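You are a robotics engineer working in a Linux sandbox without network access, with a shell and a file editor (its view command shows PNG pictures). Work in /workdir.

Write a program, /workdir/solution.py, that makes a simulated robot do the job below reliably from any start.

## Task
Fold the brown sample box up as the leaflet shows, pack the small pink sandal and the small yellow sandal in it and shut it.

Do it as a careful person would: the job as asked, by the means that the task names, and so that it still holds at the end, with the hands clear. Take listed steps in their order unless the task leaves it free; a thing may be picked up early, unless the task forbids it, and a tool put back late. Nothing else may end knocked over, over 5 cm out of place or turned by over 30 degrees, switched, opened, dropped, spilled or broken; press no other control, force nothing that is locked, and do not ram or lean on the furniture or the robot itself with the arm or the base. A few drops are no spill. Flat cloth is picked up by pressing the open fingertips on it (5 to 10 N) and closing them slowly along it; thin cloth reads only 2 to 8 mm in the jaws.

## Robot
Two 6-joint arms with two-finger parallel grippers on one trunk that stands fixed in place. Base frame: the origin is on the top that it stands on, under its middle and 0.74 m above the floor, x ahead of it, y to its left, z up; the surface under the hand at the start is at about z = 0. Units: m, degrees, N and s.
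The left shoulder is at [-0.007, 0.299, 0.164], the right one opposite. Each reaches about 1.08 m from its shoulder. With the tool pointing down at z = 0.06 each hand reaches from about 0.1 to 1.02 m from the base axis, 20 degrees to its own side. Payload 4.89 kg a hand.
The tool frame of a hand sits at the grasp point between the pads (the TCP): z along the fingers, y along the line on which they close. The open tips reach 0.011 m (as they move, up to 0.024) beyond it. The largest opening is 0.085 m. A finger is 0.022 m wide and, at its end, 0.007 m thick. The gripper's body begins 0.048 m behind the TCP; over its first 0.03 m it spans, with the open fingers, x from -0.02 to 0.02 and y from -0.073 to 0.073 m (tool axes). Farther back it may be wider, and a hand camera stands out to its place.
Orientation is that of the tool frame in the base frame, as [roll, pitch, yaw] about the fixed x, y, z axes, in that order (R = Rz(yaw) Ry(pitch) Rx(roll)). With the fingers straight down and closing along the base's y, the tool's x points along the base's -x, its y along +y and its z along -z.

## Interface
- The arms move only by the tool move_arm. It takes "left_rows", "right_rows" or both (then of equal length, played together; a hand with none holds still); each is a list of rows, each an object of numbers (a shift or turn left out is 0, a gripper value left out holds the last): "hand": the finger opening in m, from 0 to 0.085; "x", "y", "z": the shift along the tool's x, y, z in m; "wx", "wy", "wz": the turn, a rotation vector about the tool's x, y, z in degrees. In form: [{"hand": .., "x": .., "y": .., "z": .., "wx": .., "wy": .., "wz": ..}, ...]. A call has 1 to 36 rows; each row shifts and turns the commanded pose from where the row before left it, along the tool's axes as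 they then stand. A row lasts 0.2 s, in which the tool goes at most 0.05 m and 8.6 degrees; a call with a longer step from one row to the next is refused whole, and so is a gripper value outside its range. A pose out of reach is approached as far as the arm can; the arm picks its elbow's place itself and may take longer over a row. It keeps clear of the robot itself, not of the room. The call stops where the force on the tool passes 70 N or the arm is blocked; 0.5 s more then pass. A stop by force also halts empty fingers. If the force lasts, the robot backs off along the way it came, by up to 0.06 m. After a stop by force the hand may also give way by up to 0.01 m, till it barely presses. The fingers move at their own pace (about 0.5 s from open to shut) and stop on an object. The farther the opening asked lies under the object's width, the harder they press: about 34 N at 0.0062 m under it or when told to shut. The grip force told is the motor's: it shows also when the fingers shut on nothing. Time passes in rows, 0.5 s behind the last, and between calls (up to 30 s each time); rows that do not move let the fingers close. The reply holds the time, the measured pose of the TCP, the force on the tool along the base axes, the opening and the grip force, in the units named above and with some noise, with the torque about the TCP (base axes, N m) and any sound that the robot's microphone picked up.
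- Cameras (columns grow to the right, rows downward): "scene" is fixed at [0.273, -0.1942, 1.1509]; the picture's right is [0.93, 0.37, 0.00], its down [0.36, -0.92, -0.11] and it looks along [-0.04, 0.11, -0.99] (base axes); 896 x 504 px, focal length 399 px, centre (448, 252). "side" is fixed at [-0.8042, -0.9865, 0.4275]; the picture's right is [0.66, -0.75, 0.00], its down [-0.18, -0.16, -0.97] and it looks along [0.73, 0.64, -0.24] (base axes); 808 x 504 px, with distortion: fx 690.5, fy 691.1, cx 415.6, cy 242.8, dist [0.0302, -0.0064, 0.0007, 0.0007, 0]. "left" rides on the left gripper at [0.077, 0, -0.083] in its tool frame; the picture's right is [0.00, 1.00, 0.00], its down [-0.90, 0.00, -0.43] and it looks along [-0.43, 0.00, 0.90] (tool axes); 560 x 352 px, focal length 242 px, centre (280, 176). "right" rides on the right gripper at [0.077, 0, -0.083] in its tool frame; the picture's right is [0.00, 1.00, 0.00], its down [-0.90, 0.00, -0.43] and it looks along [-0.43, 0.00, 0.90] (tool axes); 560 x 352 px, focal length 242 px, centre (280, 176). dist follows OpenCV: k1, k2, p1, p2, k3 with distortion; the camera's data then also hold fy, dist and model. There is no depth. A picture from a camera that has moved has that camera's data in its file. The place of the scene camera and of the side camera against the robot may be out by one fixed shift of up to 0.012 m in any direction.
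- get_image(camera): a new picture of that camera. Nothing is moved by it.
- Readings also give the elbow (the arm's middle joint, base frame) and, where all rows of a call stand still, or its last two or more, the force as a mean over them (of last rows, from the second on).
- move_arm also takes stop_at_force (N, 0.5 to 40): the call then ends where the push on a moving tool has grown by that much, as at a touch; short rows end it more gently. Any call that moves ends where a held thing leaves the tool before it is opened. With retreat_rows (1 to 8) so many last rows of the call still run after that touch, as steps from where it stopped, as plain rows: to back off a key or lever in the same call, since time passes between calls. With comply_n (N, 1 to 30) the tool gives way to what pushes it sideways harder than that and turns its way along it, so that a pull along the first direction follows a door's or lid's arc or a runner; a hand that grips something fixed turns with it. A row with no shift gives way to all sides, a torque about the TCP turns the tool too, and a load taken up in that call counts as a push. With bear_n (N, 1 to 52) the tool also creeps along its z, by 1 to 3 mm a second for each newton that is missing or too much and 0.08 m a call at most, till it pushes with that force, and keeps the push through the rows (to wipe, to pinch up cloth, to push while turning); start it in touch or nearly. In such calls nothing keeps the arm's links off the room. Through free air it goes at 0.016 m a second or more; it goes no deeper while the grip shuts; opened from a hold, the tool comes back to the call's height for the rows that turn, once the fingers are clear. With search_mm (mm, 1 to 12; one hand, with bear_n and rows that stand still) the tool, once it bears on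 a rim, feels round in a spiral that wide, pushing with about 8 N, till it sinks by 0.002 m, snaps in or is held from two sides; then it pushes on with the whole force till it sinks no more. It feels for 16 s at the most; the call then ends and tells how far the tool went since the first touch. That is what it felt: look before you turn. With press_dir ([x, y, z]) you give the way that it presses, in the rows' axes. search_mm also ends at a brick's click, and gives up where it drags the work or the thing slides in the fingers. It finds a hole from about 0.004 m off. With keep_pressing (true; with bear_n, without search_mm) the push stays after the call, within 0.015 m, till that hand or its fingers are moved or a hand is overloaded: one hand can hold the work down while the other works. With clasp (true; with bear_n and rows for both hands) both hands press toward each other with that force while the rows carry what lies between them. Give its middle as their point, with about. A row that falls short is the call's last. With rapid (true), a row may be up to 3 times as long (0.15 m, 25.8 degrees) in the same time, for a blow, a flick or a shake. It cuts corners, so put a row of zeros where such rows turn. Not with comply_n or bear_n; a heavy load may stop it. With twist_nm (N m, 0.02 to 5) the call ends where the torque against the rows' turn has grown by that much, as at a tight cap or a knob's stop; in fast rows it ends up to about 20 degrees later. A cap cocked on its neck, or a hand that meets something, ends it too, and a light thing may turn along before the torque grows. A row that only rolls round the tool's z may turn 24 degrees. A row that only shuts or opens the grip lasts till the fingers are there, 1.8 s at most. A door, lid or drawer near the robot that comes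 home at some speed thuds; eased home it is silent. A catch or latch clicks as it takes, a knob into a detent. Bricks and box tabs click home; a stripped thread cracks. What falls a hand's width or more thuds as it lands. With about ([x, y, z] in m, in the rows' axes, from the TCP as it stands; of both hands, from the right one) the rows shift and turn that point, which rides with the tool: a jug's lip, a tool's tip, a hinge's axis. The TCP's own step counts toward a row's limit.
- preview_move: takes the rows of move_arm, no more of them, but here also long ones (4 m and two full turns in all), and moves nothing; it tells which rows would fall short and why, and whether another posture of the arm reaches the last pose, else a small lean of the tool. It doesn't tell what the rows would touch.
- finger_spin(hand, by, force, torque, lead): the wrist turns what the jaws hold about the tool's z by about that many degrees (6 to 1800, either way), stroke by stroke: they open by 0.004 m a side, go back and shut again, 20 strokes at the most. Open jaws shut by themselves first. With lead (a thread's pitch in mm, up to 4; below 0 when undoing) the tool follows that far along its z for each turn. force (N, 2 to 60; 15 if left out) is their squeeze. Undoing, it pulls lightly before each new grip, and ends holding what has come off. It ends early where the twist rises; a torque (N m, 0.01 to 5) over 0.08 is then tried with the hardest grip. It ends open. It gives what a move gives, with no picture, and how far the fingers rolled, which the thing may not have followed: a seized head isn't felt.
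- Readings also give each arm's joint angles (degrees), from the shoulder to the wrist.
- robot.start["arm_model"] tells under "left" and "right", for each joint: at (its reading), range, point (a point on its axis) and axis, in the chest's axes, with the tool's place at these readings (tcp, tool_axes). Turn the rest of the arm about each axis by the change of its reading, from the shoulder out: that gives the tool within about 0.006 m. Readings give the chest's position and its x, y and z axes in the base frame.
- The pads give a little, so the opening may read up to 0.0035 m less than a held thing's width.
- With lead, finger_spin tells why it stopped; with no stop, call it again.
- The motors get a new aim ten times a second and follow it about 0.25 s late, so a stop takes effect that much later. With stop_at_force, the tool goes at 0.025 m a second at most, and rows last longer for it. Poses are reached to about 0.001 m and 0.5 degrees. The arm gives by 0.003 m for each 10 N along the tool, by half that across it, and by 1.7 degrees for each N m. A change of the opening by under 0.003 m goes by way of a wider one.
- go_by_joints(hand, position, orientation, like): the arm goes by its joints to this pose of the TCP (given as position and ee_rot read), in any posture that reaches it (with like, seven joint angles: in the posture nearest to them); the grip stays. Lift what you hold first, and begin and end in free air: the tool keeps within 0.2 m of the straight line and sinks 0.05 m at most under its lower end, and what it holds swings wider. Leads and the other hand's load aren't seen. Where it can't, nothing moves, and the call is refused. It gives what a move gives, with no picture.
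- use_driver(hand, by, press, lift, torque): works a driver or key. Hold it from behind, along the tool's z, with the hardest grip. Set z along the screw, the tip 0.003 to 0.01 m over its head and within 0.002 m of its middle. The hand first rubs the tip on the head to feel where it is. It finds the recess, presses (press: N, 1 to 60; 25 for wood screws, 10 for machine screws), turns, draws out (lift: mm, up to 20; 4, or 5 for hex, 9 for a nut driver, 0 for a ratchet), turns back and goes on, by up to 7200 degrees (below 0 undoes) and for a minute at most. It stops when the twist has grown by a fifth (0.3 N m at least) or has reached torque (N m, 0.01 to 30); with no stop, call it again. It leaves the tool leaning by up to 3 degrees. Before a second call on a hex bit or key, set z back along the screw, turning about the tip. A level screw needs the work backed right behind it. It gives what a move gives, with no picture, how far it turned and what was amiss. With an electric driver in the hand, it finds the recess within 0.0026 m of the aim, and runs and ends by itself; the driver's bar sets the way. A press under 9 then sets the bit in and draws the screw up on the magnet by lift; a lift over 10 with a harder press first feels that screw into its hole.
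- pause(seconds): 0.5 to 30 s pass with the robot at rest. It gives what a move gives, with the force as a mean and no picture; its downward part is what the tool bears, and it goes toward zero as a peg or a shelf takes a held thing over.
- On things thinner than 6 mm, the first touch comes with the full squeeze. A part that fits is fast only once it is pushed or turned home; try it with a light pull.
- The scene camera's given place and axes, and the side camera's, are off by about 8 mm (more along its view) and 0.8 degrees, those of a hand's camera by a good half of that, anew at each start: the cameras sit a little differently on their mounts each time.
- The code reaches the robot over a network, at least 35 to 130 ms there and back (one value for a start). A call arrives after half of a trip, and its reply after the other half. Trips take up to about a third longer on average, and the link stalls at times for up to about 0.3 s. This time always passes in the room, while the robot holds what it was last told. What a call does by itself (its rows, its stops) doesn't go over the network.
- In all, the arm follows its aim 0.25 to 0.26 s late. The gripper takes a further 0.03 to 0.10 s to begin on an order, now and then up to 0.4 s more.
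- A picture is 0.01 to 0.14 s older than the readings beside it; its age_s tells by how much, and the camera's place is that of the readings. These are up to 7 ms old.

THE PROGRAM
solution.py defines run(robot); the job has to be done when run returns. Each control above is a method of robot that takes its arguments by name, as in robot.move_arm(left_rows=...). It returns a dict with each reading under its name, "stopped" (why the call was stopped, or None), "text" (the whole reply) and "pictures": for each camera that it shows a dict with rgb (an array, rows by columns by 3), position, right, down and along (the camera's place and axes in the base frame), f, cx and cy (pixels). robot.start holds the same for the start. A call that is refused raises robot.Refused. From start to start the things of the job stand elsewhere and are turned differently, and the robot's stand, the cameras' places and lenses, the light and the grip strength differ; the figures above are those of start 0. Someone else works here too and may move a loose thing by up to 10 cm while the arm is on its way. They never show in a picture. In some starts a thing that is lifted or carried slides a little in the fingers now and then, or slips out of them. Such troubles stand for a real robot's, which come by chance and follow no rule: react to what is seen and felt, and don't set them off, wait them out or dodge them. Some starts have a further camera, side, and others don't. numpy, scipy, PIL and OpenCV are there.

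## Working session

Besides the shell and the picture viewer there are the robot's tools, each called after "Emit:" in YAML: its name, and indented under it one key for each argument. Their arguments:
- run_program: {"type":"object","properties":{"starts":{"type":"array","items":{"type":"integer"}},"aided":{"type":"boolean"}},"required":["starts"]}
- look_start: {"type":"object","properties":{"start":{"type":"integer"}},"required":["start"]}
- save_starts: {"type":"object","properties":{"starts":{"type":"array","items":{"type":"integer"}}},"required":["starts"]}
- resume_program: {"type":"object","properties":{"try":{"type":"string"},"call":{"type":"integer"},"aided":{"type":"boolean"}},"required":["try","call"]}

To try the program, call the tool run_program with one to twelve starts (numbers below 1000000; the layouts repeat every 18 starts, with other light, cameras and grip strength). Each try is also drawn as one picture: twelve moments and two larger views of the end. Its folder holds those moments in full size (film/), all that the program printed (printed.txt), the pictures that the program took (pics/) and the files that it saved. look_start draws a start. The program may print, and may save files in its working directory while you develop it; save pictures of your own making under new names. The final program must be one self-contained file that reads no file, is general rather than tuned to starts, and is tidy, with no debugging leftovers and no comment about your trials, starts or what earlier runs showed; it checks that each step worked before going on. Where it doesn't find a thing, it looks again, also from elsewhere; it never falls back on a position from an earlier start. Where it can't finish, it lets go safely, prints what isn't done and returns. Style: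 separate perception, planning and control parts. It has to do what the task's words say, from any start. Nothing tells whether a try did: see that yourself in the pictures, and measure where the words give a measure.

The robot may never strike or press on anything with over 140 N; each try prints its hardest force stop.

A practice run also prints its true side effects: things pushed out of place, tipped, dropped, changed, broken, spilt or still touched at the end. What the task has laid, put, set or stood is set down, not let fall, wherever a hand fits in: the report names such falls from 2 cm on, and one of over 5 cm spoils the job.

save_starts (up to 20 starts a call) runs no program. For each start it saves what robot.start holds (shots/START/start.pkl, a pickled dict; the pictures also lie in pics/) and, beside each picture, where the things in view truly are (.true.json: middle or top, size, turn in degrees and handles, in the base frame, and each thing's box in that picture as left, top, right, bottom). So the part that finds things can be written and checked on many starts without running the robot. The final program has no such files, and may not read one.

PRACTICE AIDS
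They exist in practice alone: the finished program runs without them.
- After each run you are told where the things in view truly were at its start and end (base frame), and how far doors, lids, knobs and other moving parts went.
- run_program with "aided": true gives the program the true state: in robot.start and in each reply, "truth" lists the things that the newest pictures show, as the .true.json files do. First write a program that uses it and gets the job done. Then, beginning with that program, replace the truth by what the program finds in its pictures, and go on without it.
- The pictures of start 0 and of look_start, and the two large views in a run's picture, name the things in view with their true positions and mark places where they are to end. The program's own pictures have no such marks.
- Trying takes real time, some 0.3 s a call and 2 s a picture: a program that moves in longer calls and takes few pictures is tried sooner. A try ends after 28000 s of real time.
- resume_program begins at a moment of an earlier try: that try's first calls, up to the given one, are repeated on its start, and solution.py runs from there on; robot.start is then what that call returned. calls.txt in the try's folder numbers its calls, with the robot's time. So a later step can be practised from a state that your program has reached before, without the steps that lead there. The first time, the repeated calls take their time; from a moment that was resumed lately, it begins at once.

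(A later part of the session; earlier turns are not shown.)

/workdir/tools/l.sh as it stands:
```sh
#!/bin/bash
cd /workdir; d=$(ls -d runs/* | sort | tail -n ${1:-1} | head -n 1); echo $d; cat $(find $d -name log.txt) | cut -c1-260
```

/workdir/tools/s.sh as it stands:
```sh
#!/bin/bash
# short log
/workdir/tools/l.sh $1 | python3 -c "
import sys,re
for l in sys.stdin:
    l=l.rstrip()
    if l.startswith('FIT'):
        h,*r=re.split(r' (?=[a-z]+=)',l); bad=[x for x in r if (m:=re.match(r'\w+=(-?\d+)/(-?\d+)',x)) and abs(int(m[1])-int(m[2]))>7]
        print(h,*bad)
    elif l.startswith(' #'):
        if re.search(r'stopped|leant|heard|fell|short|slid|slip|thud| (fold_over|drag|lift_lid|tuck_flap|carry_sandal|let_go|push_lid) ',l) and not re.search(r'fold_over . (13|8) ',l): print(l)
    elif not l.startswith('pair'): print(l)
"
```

```bash
cd /workdir; tools/s.sh 2 | cut -c1-200; tools/s.sh 1 | cut -c1-200
```

```text
runs/068_start24
STEP find the box #0 t0 04:20:48 None None
STEP fold the left side up #23 t44 04:21:57 (141,-187,88.2) [0.7 0.8 0.0]
transfer 0.008 (('left', (180, 0, 0)), '(300,105,120.0)') 0.0s
sandal yellow (260,79,-1.5) [-2.1 3.0 -0.5] (0.015, 0)
 #28 carry_sandal l 5 [ 271 -132  148] F [-1 -1 -1] w53.2 [-1 -1] 0
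 #30 carry_sandal l 5 [ 315 -138   44] F [0 0 0] w53.2 [-1 -1] 0
 #31 carry_sandal l 3 [ 315 -137   24] F [1 0 0] w53.2 [-1 -1] 0
sandal yellow (300,104,121.5) [-2.2 0.2 0.5] (0.015, 0)
FIT #39 t75 (142,-187,88.1) [0.7 0.1 -0.1] 169 11 [1.  0.4 0.2]   0.1s
 #43 drag l 7 [-24   1  27] F [ 6  0 15] w0.0 [-16  -2] 2
 #44 drag l 4 [ -1   0 140] F [0 0 0] w0.0 [ 9 -2] 2
FIT #47 t81 (143,-203,89.6) [0.5 0.3 -0.9] 171 2 [0.8 0.4 0.2]   0.1s
FIT #51 t83 (143,-203,89.6) [-0.1 -0.0 -0.9] 162 20 [0.8 0.4 0.2]   0.1s
 #55 drag l 4 [-8  1 26] F [ 5 -2 15] w0.0 [-6  0] 0
 #56 drag l 4 [ -1   0 141] F [-1  0 -1] w0.0 [ 2 -1] 0
FIT #59 t89 (143,-208,90.2) [0.7 0.1 -1.3] 177 0 [0.8 0.4 0.2]   0.1s
FIT #64 t99 (143,-209,90.2) [-0.2 -0.0 -0.0] 190 9 [0.4 0.3 0.1]   0.1s
 #75 fold_over l 20 [ 61 -58  40] F [22 -3 27] w0.0 [0 0] 0  lbe=-79 lfe=-79 ls=162
FIT #80 t123 (143,-210,90.3) [-0.7 -0.3 0.0] 233 20 [0.3 0.2 0.1] 
STEP fold the right side up #80 t123 04:25:26 (143,-210,90.3) [-0.7 -0.3 0.0]
FIT #84 t129 (143,-208,90.1) [1.4 0.5 -0.3] 216 8 [0.6 0.3 0.1] 
FIT #93 t144 (199,-133,28.6) [-0.6 1.2 0.1] 282 9 [0.3 0.3 0.1] 
 #104 fold_over r 20 [-59  57  39] F [-22   0  36] w0.1 [ 3 -4] 0  rbe=-79 rfe=-79 rs=162
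FIT #109 t168 (200,-133,29.0) [-0.4 2.2 0.6] 324 7 [0.3 0.3 0.1] 
STEP turn an ear in #109 t168 04:28:48 (200,-133,29.0) [-0.4 2.2 0.6]
FIT #114 t181 (201,-133,28.7) [0.9 1.3 -0.2] 212 30 [0.4 0.4 0.1] 
 #116 pin r 3 [  81 -221   27] F [-1  0  0] w0.1 [-1 -2] 0  llw=2 stopped in row 3 (right hand): the force on the tool passed its limit at 70 N (the readings are from after the stop); the commanded po
PRINT Trouble with the step 'turn an ear in': the right hand was stopped (stopped in row 3 (right hand): the force on the tool passed its limit at 70 N (the readings are from after the stop); the comm
 #117 let_go l 1 [133 126 118] F [0 0 0] w35.0 [-1 -2] 0
 #118 let_go l 4 [133 126 118] F [0 0 0] w54.8 [-1 -2] 0
 #119 let_go l 3 [132 126 150] F [0 0 0] w54.8 [-1 -2] 0
 #120 let_go l 4 [132 126 150] F [ 0  0 -1] w0.1 [-1 -2] 0
 #121 let_go r 4 [  80 -220  148] F [0 0 0] w0.1 [-1 -1] 0
FIT #124 t191 (200,-133,28.8) [0.4 1.8 -0.2] 264 36 [0.3 0.4 0.1] 
STEP turn an ear in #124 t191 04:32:14 (200,-133,28.8) [0.4 1.8 -0.2]
FIT #129 t194 (200,-133,28.8) [0.4 1.8 -0.3] 202 23 [0.4 0.4 0.1] 
FIT #143 t215 (213,-127,30.8) [0.6 1.8 -0.2] 158 31 [0.5 0.9 0.1]  lbe=-39/-30
STEP turn an ear in #143 t215 04:44:54 (213,-127,30.8) [0.6 1.8 -0.2]
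FIT #148 t227 (212,-128,31.0) [-0.3 1.3 0.1] 162 0 [0.5 0.6 0.2]  lbe=-39/-30
FIT #157 t242 (201,-133,29.4) [-0.6 -0.0 -0.2] 189 5 [0.4 0.6 0.2] 
PRINT Trouble with the step 'turn an ear in': the jaws missed the ear
 #163 let_go r 1 [ 136 -124   58] F [ 0 -3  2] w9.1 [1 0] 1
 #164 let_go r 4 [ 136 -124   58] F [-1  0  0] w54.7 [1 0] 1  bw=2 lbe=-31 ls=81
 #165 let_go r 6 [ 135 -125  141] F [-1  0  0] w54.7 [ 33 -16] 9  lbe=-22 ls=77 stopped in row 6 (left hand): the force on the tool passed its limit at 70 N (the readings are from after the stop); the
 #166 let_go r 4 [ 135 -125  141] F [0 1 0] w0.0 [ 33 -16] 9
 #167 let_go l 4 [ 80 187 150] F [1 0 0] w0.0 [ 33 -16] 9  bw=1 lbe=-23
FIT #170 t256 (238,-130,37.9) [0.3 0.5 -0.4] 252 1 [0.5 0.5 0.2] 
STEP turn an ear in #170 t256 04:55:08 (238,-130,37.9) [0.3 0.5 -0.4]
transfer 0.008 (('left', (180, 0, 0)), '(330,120,90.0)') 0.0s
sandal yellow (300,104,121.5) [-2.2 0.2 0.5] (0.015, 0)
 #176 carry_sandal l 5 [194 169 149] F [1 0 0] w53.0 [-1  0] 0 1
 #178 carry_sandal l 5 [240 158  43] F [ 0  0 -1] w53.0 [-1  0] 0 1
 #179 carry_sandal l 3 [241 157  25] F [ 1  1 -1] w53.0 [-1  0] 0 1
sandal yellow (330,119,90.0) [-2.0 1.0 0.0] (0.015, 0)
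FIT #186 t284 (237,-131,38.4) [0.0 0.1 0.5] 180 1 [0.6 0.6 0.2] 
FIT #196 t302 (217,-128,32.6) [0.0 0.6 -0.2] 185 12 [0.4 0.6 0.2] 
PRINT Trouble with the step 'turn an ear in': the box isn't where it was
 #197 let_go r 1 [  96 -138  116] F [0 0 1] w34.6 [ 0 -1] 0 1
 #198 let_go r 4 [  96 -138  116] F [1 0 0] w54.9 [ 0 -1] 0 1
 #199 let_go r 3 [  94 -137  151] F [0 0 0] w54.9 [ 0 -1] 0 1
 #200 let_go r 4 [  94 -137  152] F [ 0 -1  0] w0.2 [ 0 -1] 0 1
 #201 let_go l 2 [ 77 187 150] F [0 0 1] w0.0 [ 0 -1] 0 1
FIT #204 t309 (217,-128,32.5) [-0.1 0.7 -0.2] 225 4 [0.5 0.5 0.2] 
STEP turn an ear in #204 t309 05:18:16 (217,-128,32.5) [-0.1 0.7 -0.2]
FIT #208 t312 (214,-92,52.5) [0.5 1.7 14.5] 224 15 [0.7 0.5 0.1] 
PRINT Trouble with the step 'turn an ear in': the box isn't where it was
 #209 let_go r 1 [-129   47  113] F [-1  0  0] w70.4 [-1 -1] -1 1
 #210 let_go r 4 [-129   47  113] F [-1  0  0] w78.2 [-1 -1] -1 1
 #211 let_go r 3 [-129   46  150] F [0 0 0] w78.2 [-1 -1] -1 1
 #212 let_go r 4 [-129   46  150] F [0 0 0] w0.0 [-1 -1] -1 1
FIT #215 t318 (215,-93,52.4) [0.5 1.3 14.4] 234 6 [0.7 0.5 0.2] 
STEP turn an ear in #215 t318 05:21:15 (215,-93,52.4) [0.5 1.3 14.4]
FIT #219 t324 (215,-92,52.3) [0.7 1.6 14.2] 219 1 [0.5 0.4 0.2] 
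FIT #228 t337 (201,-136,29.1) [-0.3 -0.5 -0.1] 164 19 [0.4 0.5 0.1]  ls=73/87
FIT #241 t360 (201,-136,28.6) [0.1 -1.6 -0.2] 148 33 [0.4 0.6 0.1] UNSOUND ls=75/87 lbe=20/93
FIT #244 t364 (200,-135,28.7) [0.8 0.8 -0.0] 287 44 [0.4 0.6 0.1]  ls=76/87
STEP turn an ear in #244 t364 05:35:19 (200,-135,28.7) [0.8 0.8 -0.0]
FIT #248 t370 (200,-135,28.6) [0.3 1.4 -0.1] 174 4 [0.5 0.8 0.2]  ls=76/87
FIT #261 t391 (201,-138,28.9) [1.0 -0.0 1.2] 212 14 [0.4 0.5 0.1]  ls=76/87
STEP turn an ear in #261 t391 05:50:52 (201,-138,28.9) [1.0 -0.0 1.2]
FIT #265 t396 (199,-138,28.3) [-0.6 0.1 0.6] 174 3 [0.5 0.8 0.2]  ls=77/87
FIT #274 t413 (182,-139,4.4) [-1.5 -1.1 -0.3] 130 28 [1.  0.3 0.2] UNSOUND ls=77/87
FIT #278 t424 (183,-139,4.6) [-0.2 -1.2 -0.0] 285 43 [0.6 0.3 0.1] 
PRINT Trouble with the step 'turn an ear in': the box isn't where it was
FIT #281 t424 (183,-137,4.7) [-0.1 0.9 0.1] 257 7 [0.5 0.6 0.1] 
STEP turn an ear in #281 t424 05:57:11 (183,-137,4.7) [-0.1 0.9 0.1]
FIT #285 t429 (182,-137,5.2) [-1.0 1.3 0.5] 155 2 [0.3 1.  0.2] 
FIT #294 t444 (177,-169,16.6) [-2.1 -0.3 2.6] 140 42 [0.8 0.3 0.1] UNSOUND
FIT #298 t454 (179,-168,16.5) [-0.6 -0.4 2.6] 281 42 [0.7 0.3 0.1] 
PRINT Trouble with the step 'turn an ear in': the box isn't where it was
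FIT #301 t454 (178,-167,16.7) [-0.6 1.1 2.8] 232 10 [0.5 0.7 0.1] 
STEP turn an ear in #301 t454 06:03:09 (178,-167,16.7) [-0.6 1.1 2.8]
FIT #305 t459 (177,-167,16.8) [-1.5 1.5 0.2] 126 3 [0.5 1.1 0.3] 
FIT #314 t474 (169,-165,14.6) [-0.9 -1.1 -0.3] 137 38 [0.9 0.4 0.2] UNSOUND
FIT #318 t484 (172,-164,14.6) [2.2 -0.8 -0.2] 253 48 [0.6 0.3 0.1] 
PRINT Trouble with the step 'turn an ear in': the box isn't where it was
FIT #321 t484 (169,-163,15.0) [-0.7 1.1 0.2] 210 9 [0.5 0.6 0.1] 
STEP turn an ear in #321 t484 06:11:45 (169,-163,15.0) [-0.7 1.1 0.2]
FIT #325 t489 (168,-163,15.0) [-1.7 1.3 0.3] 125 3 [0.4 1.2 0.2] UNSOUND
FIT #328 t492 (169,-163,15.0) [-1.2 0.9 0.2] 242 10 [0.4 0.6 0.1] 
FIT #338 t510 (165,-131,-2.4) [2.2 -1.3 -0.4] 122 23 [0.9 0.4 0.2] 
FIT #351 t535 (165,-132,-1.7) [-0.8 -0.8 0.1] 173 47 [0.2 0.4 0.1] UNSOUND
FIT #355 t546 (165,-131,-2.0) [-0.8 -0.1 -0.2] 319 67 [0.3 0.6 0.1] UNSOUND
FIT #358 t551 (166,-130,-2.1) [-0.4 1.3 -0.3] 331 14 [0.5 0.7 0.1] 
STEP roll the front wall in #358 t551 06:25:14 (166,-130,-2.1) [-0.4 1.3 -0.3]
FIT #363 t557 (164,-128,-1.9) [-1.7 2.4 0.1] 184 36 [0.3 0.4 0.1] 
 #384 press_tabs r 1 [94 80 83] F [-7 -5 44] w0.0 [ 5 -2] 2 1 iw=100 wt=80 heard: click, click
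FIT #391 t602 (191,-138,5.9) [-1.4 -2.5 14.2] 189 15 [0.3 0.3 0.2]  fw=82/90
STEP fold the left wing #391 t602 06:42:42 (191,-138,5.9) [-1.4 -2.5 14.2]
FIT #396 t610 (194,-138,6.2) [1.0 -1.8 14.5] 116 12 [0.4 0.8 0.2]  fw=81/90
FIT #405 t622 (160,-191,43.8) [-0.6 -0.8 -0.0] 179 15 [0.5 0.5 0.1]  fw=81/90
PRINT Trouble with the step 'fold the left wing': the fingertips don't catch the panel's edge
 #451 let_go l 3 [ 156 -219  149] F [ 0 -1  0] w0.0 [ 0 -1] 0 1 llw=1
 #452 let_go r 4 [ -56 -278  136] F [0 0 0] w0.0 [ 0 -1] 0 1 rlw=1
FIT #455 t696 (161,-193,43.9) [-0.2 -0.7 0.1] 173 28 [0.5 0.4 0.1]  fw=81/90 llw=90/1
STEP fold the flap #455 t696 07:22:40 (161,-193,43.9) [-0.2 -0.7 0.1]
FIT #460 t701 (164,-192,43.8) [2.2 -1.6 0.1] 150 12 [0.9 0.8 0.3]  fw=81/90 llw=90/1
 #471 fold_over r 12 [  31 -298   52] F [ 0 -4  0] w0.0 [-1  2] 0  lf=125 lid=2
sandal yellow (322,119,100.5) [-2.0 9.0 10.5] (0.015, 0)
FIT #476 t722 (161,-191,44.4) [-0.7 0.8 0.0] 131 31 [1.2 1.5 0.3] UNSOUND fw=81/90 llw=90/1
FIT #479 t728 (161,-191,44.4) [-0.8 0.6 0.1] 264 28 [0.8 1.  0.2]  llw=90/1
STEP fold the right wing #479 t728 07:40:24 (161,-191,44.4) [-0.8 0.6 0.1]
FIT #484 t735 (163,-190,43.9) [1.2 0.3 -0.5] 198 0 [0.6 0.6 0.1]  llw=90/1
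FIT #493 t747 (157,-192,63.0) [1.9 -1.2 -0.9] 168 11 [0.6 0.4 0.2]  llw=90/1
 #506 fold_over r 20 [ -59 -268   31] F [-3  5 18] w0.0 [-2  0] 1  llw=4 rlw=172
FIT #511 t772 (156,-192,63.3) [2.0 -1.3 -0.8] 160 13 [0.6 0.4 0.1]  llw=90/0
STEP raise the back wall #511 t772 08:00:15 (156,-192,63.3) [2.0 -1.3 -0.8]
FIT #515 t777 (155,-192,63.5) [1.1 -0.8 -0.6] 179 7 [0.9 0.5 0.1]  llw=90/0
FIT #524 t792 (189,-134,41.4) [1.0 -0.7 -0.2] 145 24 [0.7 0.7 0.2]  llw=90/0
PRINT Trouble with the step 'raise the back wall': the box isn't where it was
 #525 let_go l 3 [ -1  51 150] F [-1  0 -1] w0.0 [-1  1] 1 1
 #526 let_go r 1 [  80 -282   83] F [0 0 1] w40.1 [-1  1] 1 1
 #527 let_go r 4 [  80 -282   83] F [-1  0  0] w54.7 [-1  1] 1 1
 #528 let_go r 4 [  79 -282  152] F [0 1 1] w54.7 [-1  1] 1 1
 #529 let_go r 4 [  79 -282  152] F [ 0 -1  0] w0.0 [-1  1] 1 1
FIT #532 t799 (189,-134,41.5) [0.9 -0.7 -0.1] 202 7 [0.9 0.8 0.3]  llw=90/0
STEP raise the back wall #532 t799 08:04:55 (189,-134,41.5) [0.9 -0.7 -0.1]
sandal pink (98,153,117.0) [61.2 -3.1 -180.0] (0.015, 0)
FIT #537 t803 (188,-134,42.0) [0.1 -0.3 0.4] 154 16 [0.8 0.7 0.1]  llw=90/0
 #541 lift_lid r 2 [  99 -246   36] F [ 0 -1  3] w39.9 [3 0] 1  lf=63 lid=-4 llw=-2
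 #543 lift_lid r 35 [ 98 -56 164] F [ 1 -3 10] w3.8 [1 2] 0  bw=80 iw=100 lbe=93 lid=16
 #544 lift_lid r 6 [  99 -175  139] F [ 2 -1  2] w3.8 [1 2] 0  lid=9
 #545 lift_lid r 5 [  96 -174  198] F [0 1 0] w40.2 [1 2] 0  bw=27 llw=1
sandal pink (97,153,117.0) [60.8 -4.0 -180.0] (0.015, 0)
FIT #549 t822 (209,-180,67.7) [1.4 3.4 -2.3] 129 54 [0.7 1.6 0.2] UNSOUND bw=16/24 llw=90/1
FIT #552 t826 (210,-178,67.8) [4.5 4.9 -2.2] 172 76 [0.5 1.1 0.2] UNSOUND llw=90/1 rs=80/89
FIT #555 t830 (214,-185,70.5) [0.9 -0.4 0.5] 257 19 [0.6 1.  0.3]  bw=15/24 llw=90/1
STEP raise the back wall #555 t830 08:22:24 (214,-185,70.5) [0.9 -0.4 0.5]
FIT #560 t842 (215,-187,70.2) [1.1 -2.1 0.2] 153 32 [0.8 0.4 0.2] UNSOUND bw=14/24 llw=90/1
FIT #564 t848 (215,-187,70.3) [1.1 -1.8 0.3] 263 35 [0.8 0.4 0.2]  bw=13/24 llw=90/1
FIT #575 t870 (191,-129,48.2) [-0.3 1.8 0.2] 112 83 [0.8 0.8 0.2] UNSOUND bw=7/20 llw=90/1
FIT #578 t877 (187,-134,51.7) [-2.2 9.7 0.7] 117 188 [1.3 1.1 0.4] UNSOUND bw=11/21 llw=90/1
FIT #581 t881 (201,-141,50.8) [-100.2 -87.5 -6.2] 105 212 [2.4 2.2 0.4] UNSOUND llw=90/-0
FIT #584 t890 (183,-8,56.6) [1.3 0.0 -0.4] 265 16 [1.4 1.1 0.3] UNSOUND fw=82/90 bw=8/18 llw=90/-0
FIT #587 t894 (185,-10,57.0) [0.6 -3.4 0.0] 272 56 [1.1 1.1 0.3] UNSOUND bw=7/18 llw=90/-0
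PRINT Trouble with the step 'raise the back wall': the box isn't seen
FIT #590 t894 (185,-11,56.9) [0.2 -3.9 -0.1] 196 29 [1.4 1.1 0.2] UNSOUND bw=10/18 llw=90/-0
FIT #593 t899 (186,-11,56.9) [0.6 -4.5 -0.1] 267 44 [1.4 1.  0.2] UNSOUND bw=10/18 llw=90/-0
FIT #596 t903 (185,-11,57.4) [-0.2 -3.3 0.4] 241 33 [1.3 1.2 0.3] UNSOUND llw=90/-0
FIT #599 t912 (184,-10,56.7) [0.8 -2.5 -0.3] 277 17 [1.2 1.2 0.3]  bw=8/18 llw=90/-0
STEP raise the back wall #599 t912 08:38:23 (184,-10,56.7) [0.8 -2.5 -0.3]
transfer 0.001 (('left', (180, 34, 0)), '(90,255,-60.0)') 0.1s
sandal pink (73,212,-61.5) [-2.7 1.4 1.5] (0.015, 0)
 #604 carry_sandal l 5 [108 186 152] F [ 1  0 -2] w53.0 [-1  2] 0 9
 #606 carry_sandal l 5 [157 194  47] F [ 0  0 -1] w53.0 [-1  2] 0 9
 #607 carry_sandal l 3 [157 194  28] F [1 0 1] w53.0 [-1  2] 0 9
sandal pink (93,260,-61.5) [-3.5 1.9 -0.5] (0.015, 0)
transfer 0.003 (('right', (180, 0, 0)), '(390,150,-180.0)') 0.0s
sandal yellow (331,124,90.0) [0.0 -0.0 0.0] (0.015, 0)
 #616 carry_sandal r 5 [211 -38 148] F [1 1 0] w53.2 [ 6 -5] 1 10
 #618 carry_sandal r 5 [236 -64  44] F [0 0 1] w53.2 [ 6 -5] 1 11
 #619 carry_sandal r 3 [236 -65  28] F [1 3 8] w53.2 [ 6 -5] 1 11
sandal yellow (388,147,174.0) [-0.1 4.0 -5.0] (0.024, 8)
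FIT #626 t959 (196,-13,58.7) [-3.3 -5.5 0.7] 96 23 [1.  1.4 0.2] UNSOUND bw=8/20 llw=90/-1
FIT #629 t962 (197,-11,58.7) [-1.5 -5.7 0.7] 191 47 [0.8 1.  0.2] UNSOUND bw=8/20 llw=90/-1
FIT #632 t966 (198,-10,58.7) [-0.1 -6.1 0.7] 210 29 [1.  1.1 0.2]  bw=8/20 llw=90/-1
PRINT Trouble with the step 'raise the back wall': the box isn't where it was
FIT #635 t966 (198,-9,58.5) [0.5 -5.1 0.5] 123 38 [0.9 1.3 0.3] UNSOUND bw=8/20 llw=90/-1
FIT #638 t970 (198,-10,58.7) [0.4 -5.5 0.7] 186 40 [0.8 1.  0.2] UNSOUND bw=7/20 ls=80/89 llw=90/-1
FIT #641 t974 (198,-10,58.7) [0.4 -5.8 0.7] 213 16 [1.  1.  0.2]  bw=8/20 ls=81/89 llw=90/-1
STEP raise the back wall #641 t974 08:44:34 (198,-10,58.7) [0.4 -5.8 0.7]
FIT #645 t979 (196,-14,58.8) [-4.2 -5.9 0.8] 107 25 [0.9 1.  0.3] UNSOUND bw=8/20 llw=90/-1
FIT #648 t982 (197,-12,59.1) [-2.7 -6.0 1.1] 139 55 [0.7 0.6 0.2] UNSOUND bw=7/20 llw=90/-1
FIT #651 t986 (198,-10,58.7) [0.0 -5.7 0.7] 217 8 [1.  1.1 0.2]  bw=7/20 ls=79/89 llw=90/-1
FIT #661 t1008 (272,-76,60.8) [-14.2 -45.4 -4.2] 43 91 [7.1 3.7 0.3] UNSOUND lf=62/50 ls=80/88 llw=90/-1
FIT #664 t1016 (272,-41,79.0) [-2.7 -0.5 -0.0] 125 122 [1.5 1.9 0.3] UNSOUND lf=62/50 llw=90/-1
FIT #667 t1021 (272,-41,79.0) [-2.7 -0.5 0.0] 282 50 [1.1 0.9 0.2]  lf=61/50 llw=90/-1
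PRINT Trouble with the step 'raise the back wall': the box isn't where it was
 #668 let_go r 1 [-209 -195  114] F [-1 -1  0] w39.8 [3 0] 0 2
 #669 let_go r 4 [-209 -195  114] F [1 1 0] w54.8 [3 0] 0 2
 #670 let_go r 3 [-208 -196  152] F [1 0 0] w54.8 [3 0] 0 2
 #671 let_go r 4 [-208 -196  151] F [0 0 0] w0.0 [3 0] 0 2
FIT #674 t1026 (272,-39,79.0) [-1.2 -0.4 0.0] 213 57 [1.4 0.6 0.2] UNSOUND lf=61/50 llw=90/-1
FIT #677 t1030 (272,-39,79.0) [-1.1 -0.3 0.0] 308 62 [1.4 0.5 0.2] UNSOUND lf=61/50 llw=90/-1
FIT #680 t1034 (272,-40,78.9) [-2.3 -0.4 -0.1] 294 48 [1.  1.  0.2]  lf=61/50 llw=90/-1
EXC Failed('raise the back wall') [('run', 1877), ('main', 1880), ('work', 1784), ('persist', 1872), ('persist', 1572)]
END #680 t1034 08:55:09 bw=13 fw=90 iw=100 lbe=92 lf=50 lfe=90 llw=-1 ls=89 rbe=87 rfe=90 rlw=91 rs=89 wt=79
runs/068_start30
STEP find the box #0 t0 04:20:46 None None
STEP fold the left side up #23 t42 04:22:22 (147,-155,4.4) [-0.6 -0.1 0.2]
transfer 0.008 (('left', (180, 0, 0)), '(45,150,-150.0)') 0.0s
sandal yellow (210,114,3.0) [-1.0 1.0 1.0] (0.015, 0)
PRINT Trouble with the step 'fold the left side up': the yellow sandal slipped from the jaws
FIT #35 t61 (148,-156,4.5) [-0.4 -0.7 0.2] 255 5 [0.3 0.5 0.1]   0.2s
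STEP fold the left side up #35 t61 04:22:58 (148,-156,4.5) [-0.4 -0.7 0.2]
FIT #41 t78 (147,-155,4.5) [-0.6 0.1 0.2] 264 1 [0.2 0.5 0.1]   0.3s
 #53 fold_over l 20 [61 39 40] F [14  5 26] w0.0 [1 1] 0  lbe=-79 lfe=-79 ls=162
FIT #58 t104 (146,-154,4.4) [-1.6 0.5 -0.1] 286 0 [0.2 0.7 0.1] 
STEP fold the right side up #58 t104 04:24:23 (146,-154,4.4) [-1.6 0.5 -0.1]
FIT #62 t110 (148,-154,4.4) [-0.3 0.0 -0.0] 277 1 [0.3 0.6 0.1] 
sandal pink (153,186,-32.0) [61.3 16.7 156.0] (0.015, 0)
FIT #71 t123 (200,-134,28.3) [-0.6 0.8 20.9] 291 7 [0.3 0.2 0.1] 
 #82 fold_over r 20 [-59  57  39] F [-20   1  30] w0.0 [ 5 -3] 1  rbe=-79 rfe=-79 rs=162
FIT #87 t147 (203,-134,29.0) [-1.1 1.5 -0.1] 337 6 [0.3 0.2 0.1] 
STEP turn an ear in #87 t147 04:25:39 (203,-134,29.0) [-1.1 1.5 -0.1]
FIT #92 t158 (204,-135,29.1) [-1.0 0.7 0.1] 282 8 [0.3 0.3 0.1] 
FIT #106 t179 (203,-135,29.5) [-1.4 0.6 0.3] 291 1 [0.4 0.4 0.1] 
STEP turn an ear in #106 t179 04:26:28 (203,-135,29.5) [-1.4 0.6 0.3]
FIT #112 t194 (204,-135,29.2) [-1.0 0.2 -0.0] 268 7 [0.3 0.3 0.1] 
FIT #125 t218 (204,-136,29.1) [-0.0 -0.0 -0.2] 278 5 [0.4 0.4 0.1] 
STEP turn an ear in #125 t218 04:27:41 (204,-136,29.1) [-0.0 -0.0 -0.2]
FIT #130 t227 (203,-136,29.4) [-0.9 0.1 0.3] 290 0 [0.3 0.4 0.1] 
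FIT #144 t248 (204,-138,29.6) [0.1 0.4 0.1] 369 3 [0.2 0.4 0.1] 
STEP turn an ear in #144 t248 04:28:55 (204,-138,29.6) [0.1 0.4 0.1]
FIT #148 t254 (203,-137,29.5) [-0.1 0.9 -0.0] 359 2 [0.3 0.5 0.1] 
FIT #157 t271 (159,-131,-3.8) [-0.8 -0.2 -0.0] 189 31 [0.6 0.3 0.1] 
FIT #170 t297 (169,-130,-5.0) [-0.3 -3.5 -4.6] 182 106 [0.3 0.7 0.1] UNSOUND bw=0/8 rs=87/75
FIT #174 t307 (169,-126,-5.0) [-0.1 0.1 -4.6] 352 181 [0.3 0.6 0.1] UNSOUND bw=0/8
FIT #177 t312 (168,-125,-5.1) [-1.0 0.5 -4.7] 429 61 [0.3 0.5 0.1]  bw=0/8
STEP roll the front wall in #177 t312 04:32:18 (168,-125,-5.1) [-1.0 0.5 -4.7]
FIT #181 t319 (167,-125,-5.6) [-1.7 0.5 -0.3] 173 22 [0.6 0.7 0.2]  bw=0/8
FIT #190 t335 (159,-129,-4.7) [-1.4 0.4 -0.1] 258 21 [0.2 0.4 0.1]  bw=0/8
 #202 roll_front l 19 [-19  67  84] F [1 1 9] w26.1 [ 4 -9] 1  fw=90 iw=98 lfe=90 ls=82 rfe=92 rs=80 wt=6 stopped in row 19 (left hand): the force on the tool passed its limit at 71 N (the readings ar
PRINT Trouble with the step 'roll the front wall in': the left hand was stopped (stopped in row 19 (left hand): the force on the tool passed its limit at 71 N (the readings are from after the stop); t
 #203 let_go l 1 [-19  69  84] F [-2  8 12] w19.7 [ 4 -9] 1  fw=91 iw=102 lfe=94 rs=81
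 #204 let_go l 4 [-19  70  86] F [0 1 2] w54.7 [  4 -10] 1  fw=90 iw=81 lfe=91 rfe=91 wt=7
 #205 let_go l 4 [-19  67 147] F [1 1 0] w54.7 [  4 -10] 1  fw=50 iw=54 lfe=88 rfe=88 wt=2
 #206 let_go l 4 [-19  67 146] F [0 0 0] w0.1 [  4 -10] 1
 #207 let_go r 4 [ 34 -28 149] F [0 1 0] w0.1 [  4 -10] 1
FIT #210 t366 (161,-139,-4.1) [-1.0 0.2 -0.1] 196 76 [0.7 0.8 0.2] UNSOUND wt=34/2 iw=65/54 bw=0/8
FIT #214 t376 (162,-139,-4.1) [-0.5 0.3 -0.1] 307 201 [0.4 0.7 0.1] UNSOUND wt=33/2 iw=65/54 bw=0/8
FIT #217 t381 (162,-139,-4.2) [-0.4 0.1 -0.2] 255 160 [0.7 0.7 0.2] UNSOUND fw=90/50 wt=85/2 iw=95/54 bw=0/8
FIT #220 t387 (161,-139,-4.2) [-1.2 0.4 -0.2] 337 85 [0.5 0.7 0.1] UNSOUND fw=39/50 wt=35/2 iw=67/54 bw=0/8
FIT #223 t397 (161,-138,-4.1) [-1.2 0.5 -0.1] 332 71 [0.6 0.9 0.1] UNSOUND wt=34/2 iw=65/54 bw=0/8
EXC Failed("the box isn't seen") [('run', 1877), ('main', 1880), ('work', 1780), ('persist', 1872), ('persist', 1570), ('look', 1548)]
END #223 t397 04:34:39 bw=8 fw=50 iw=54 lbe=93 lfe=88 lid=-2 ls=82 rbe=94 rfe=88 rs=81 wt=2
```

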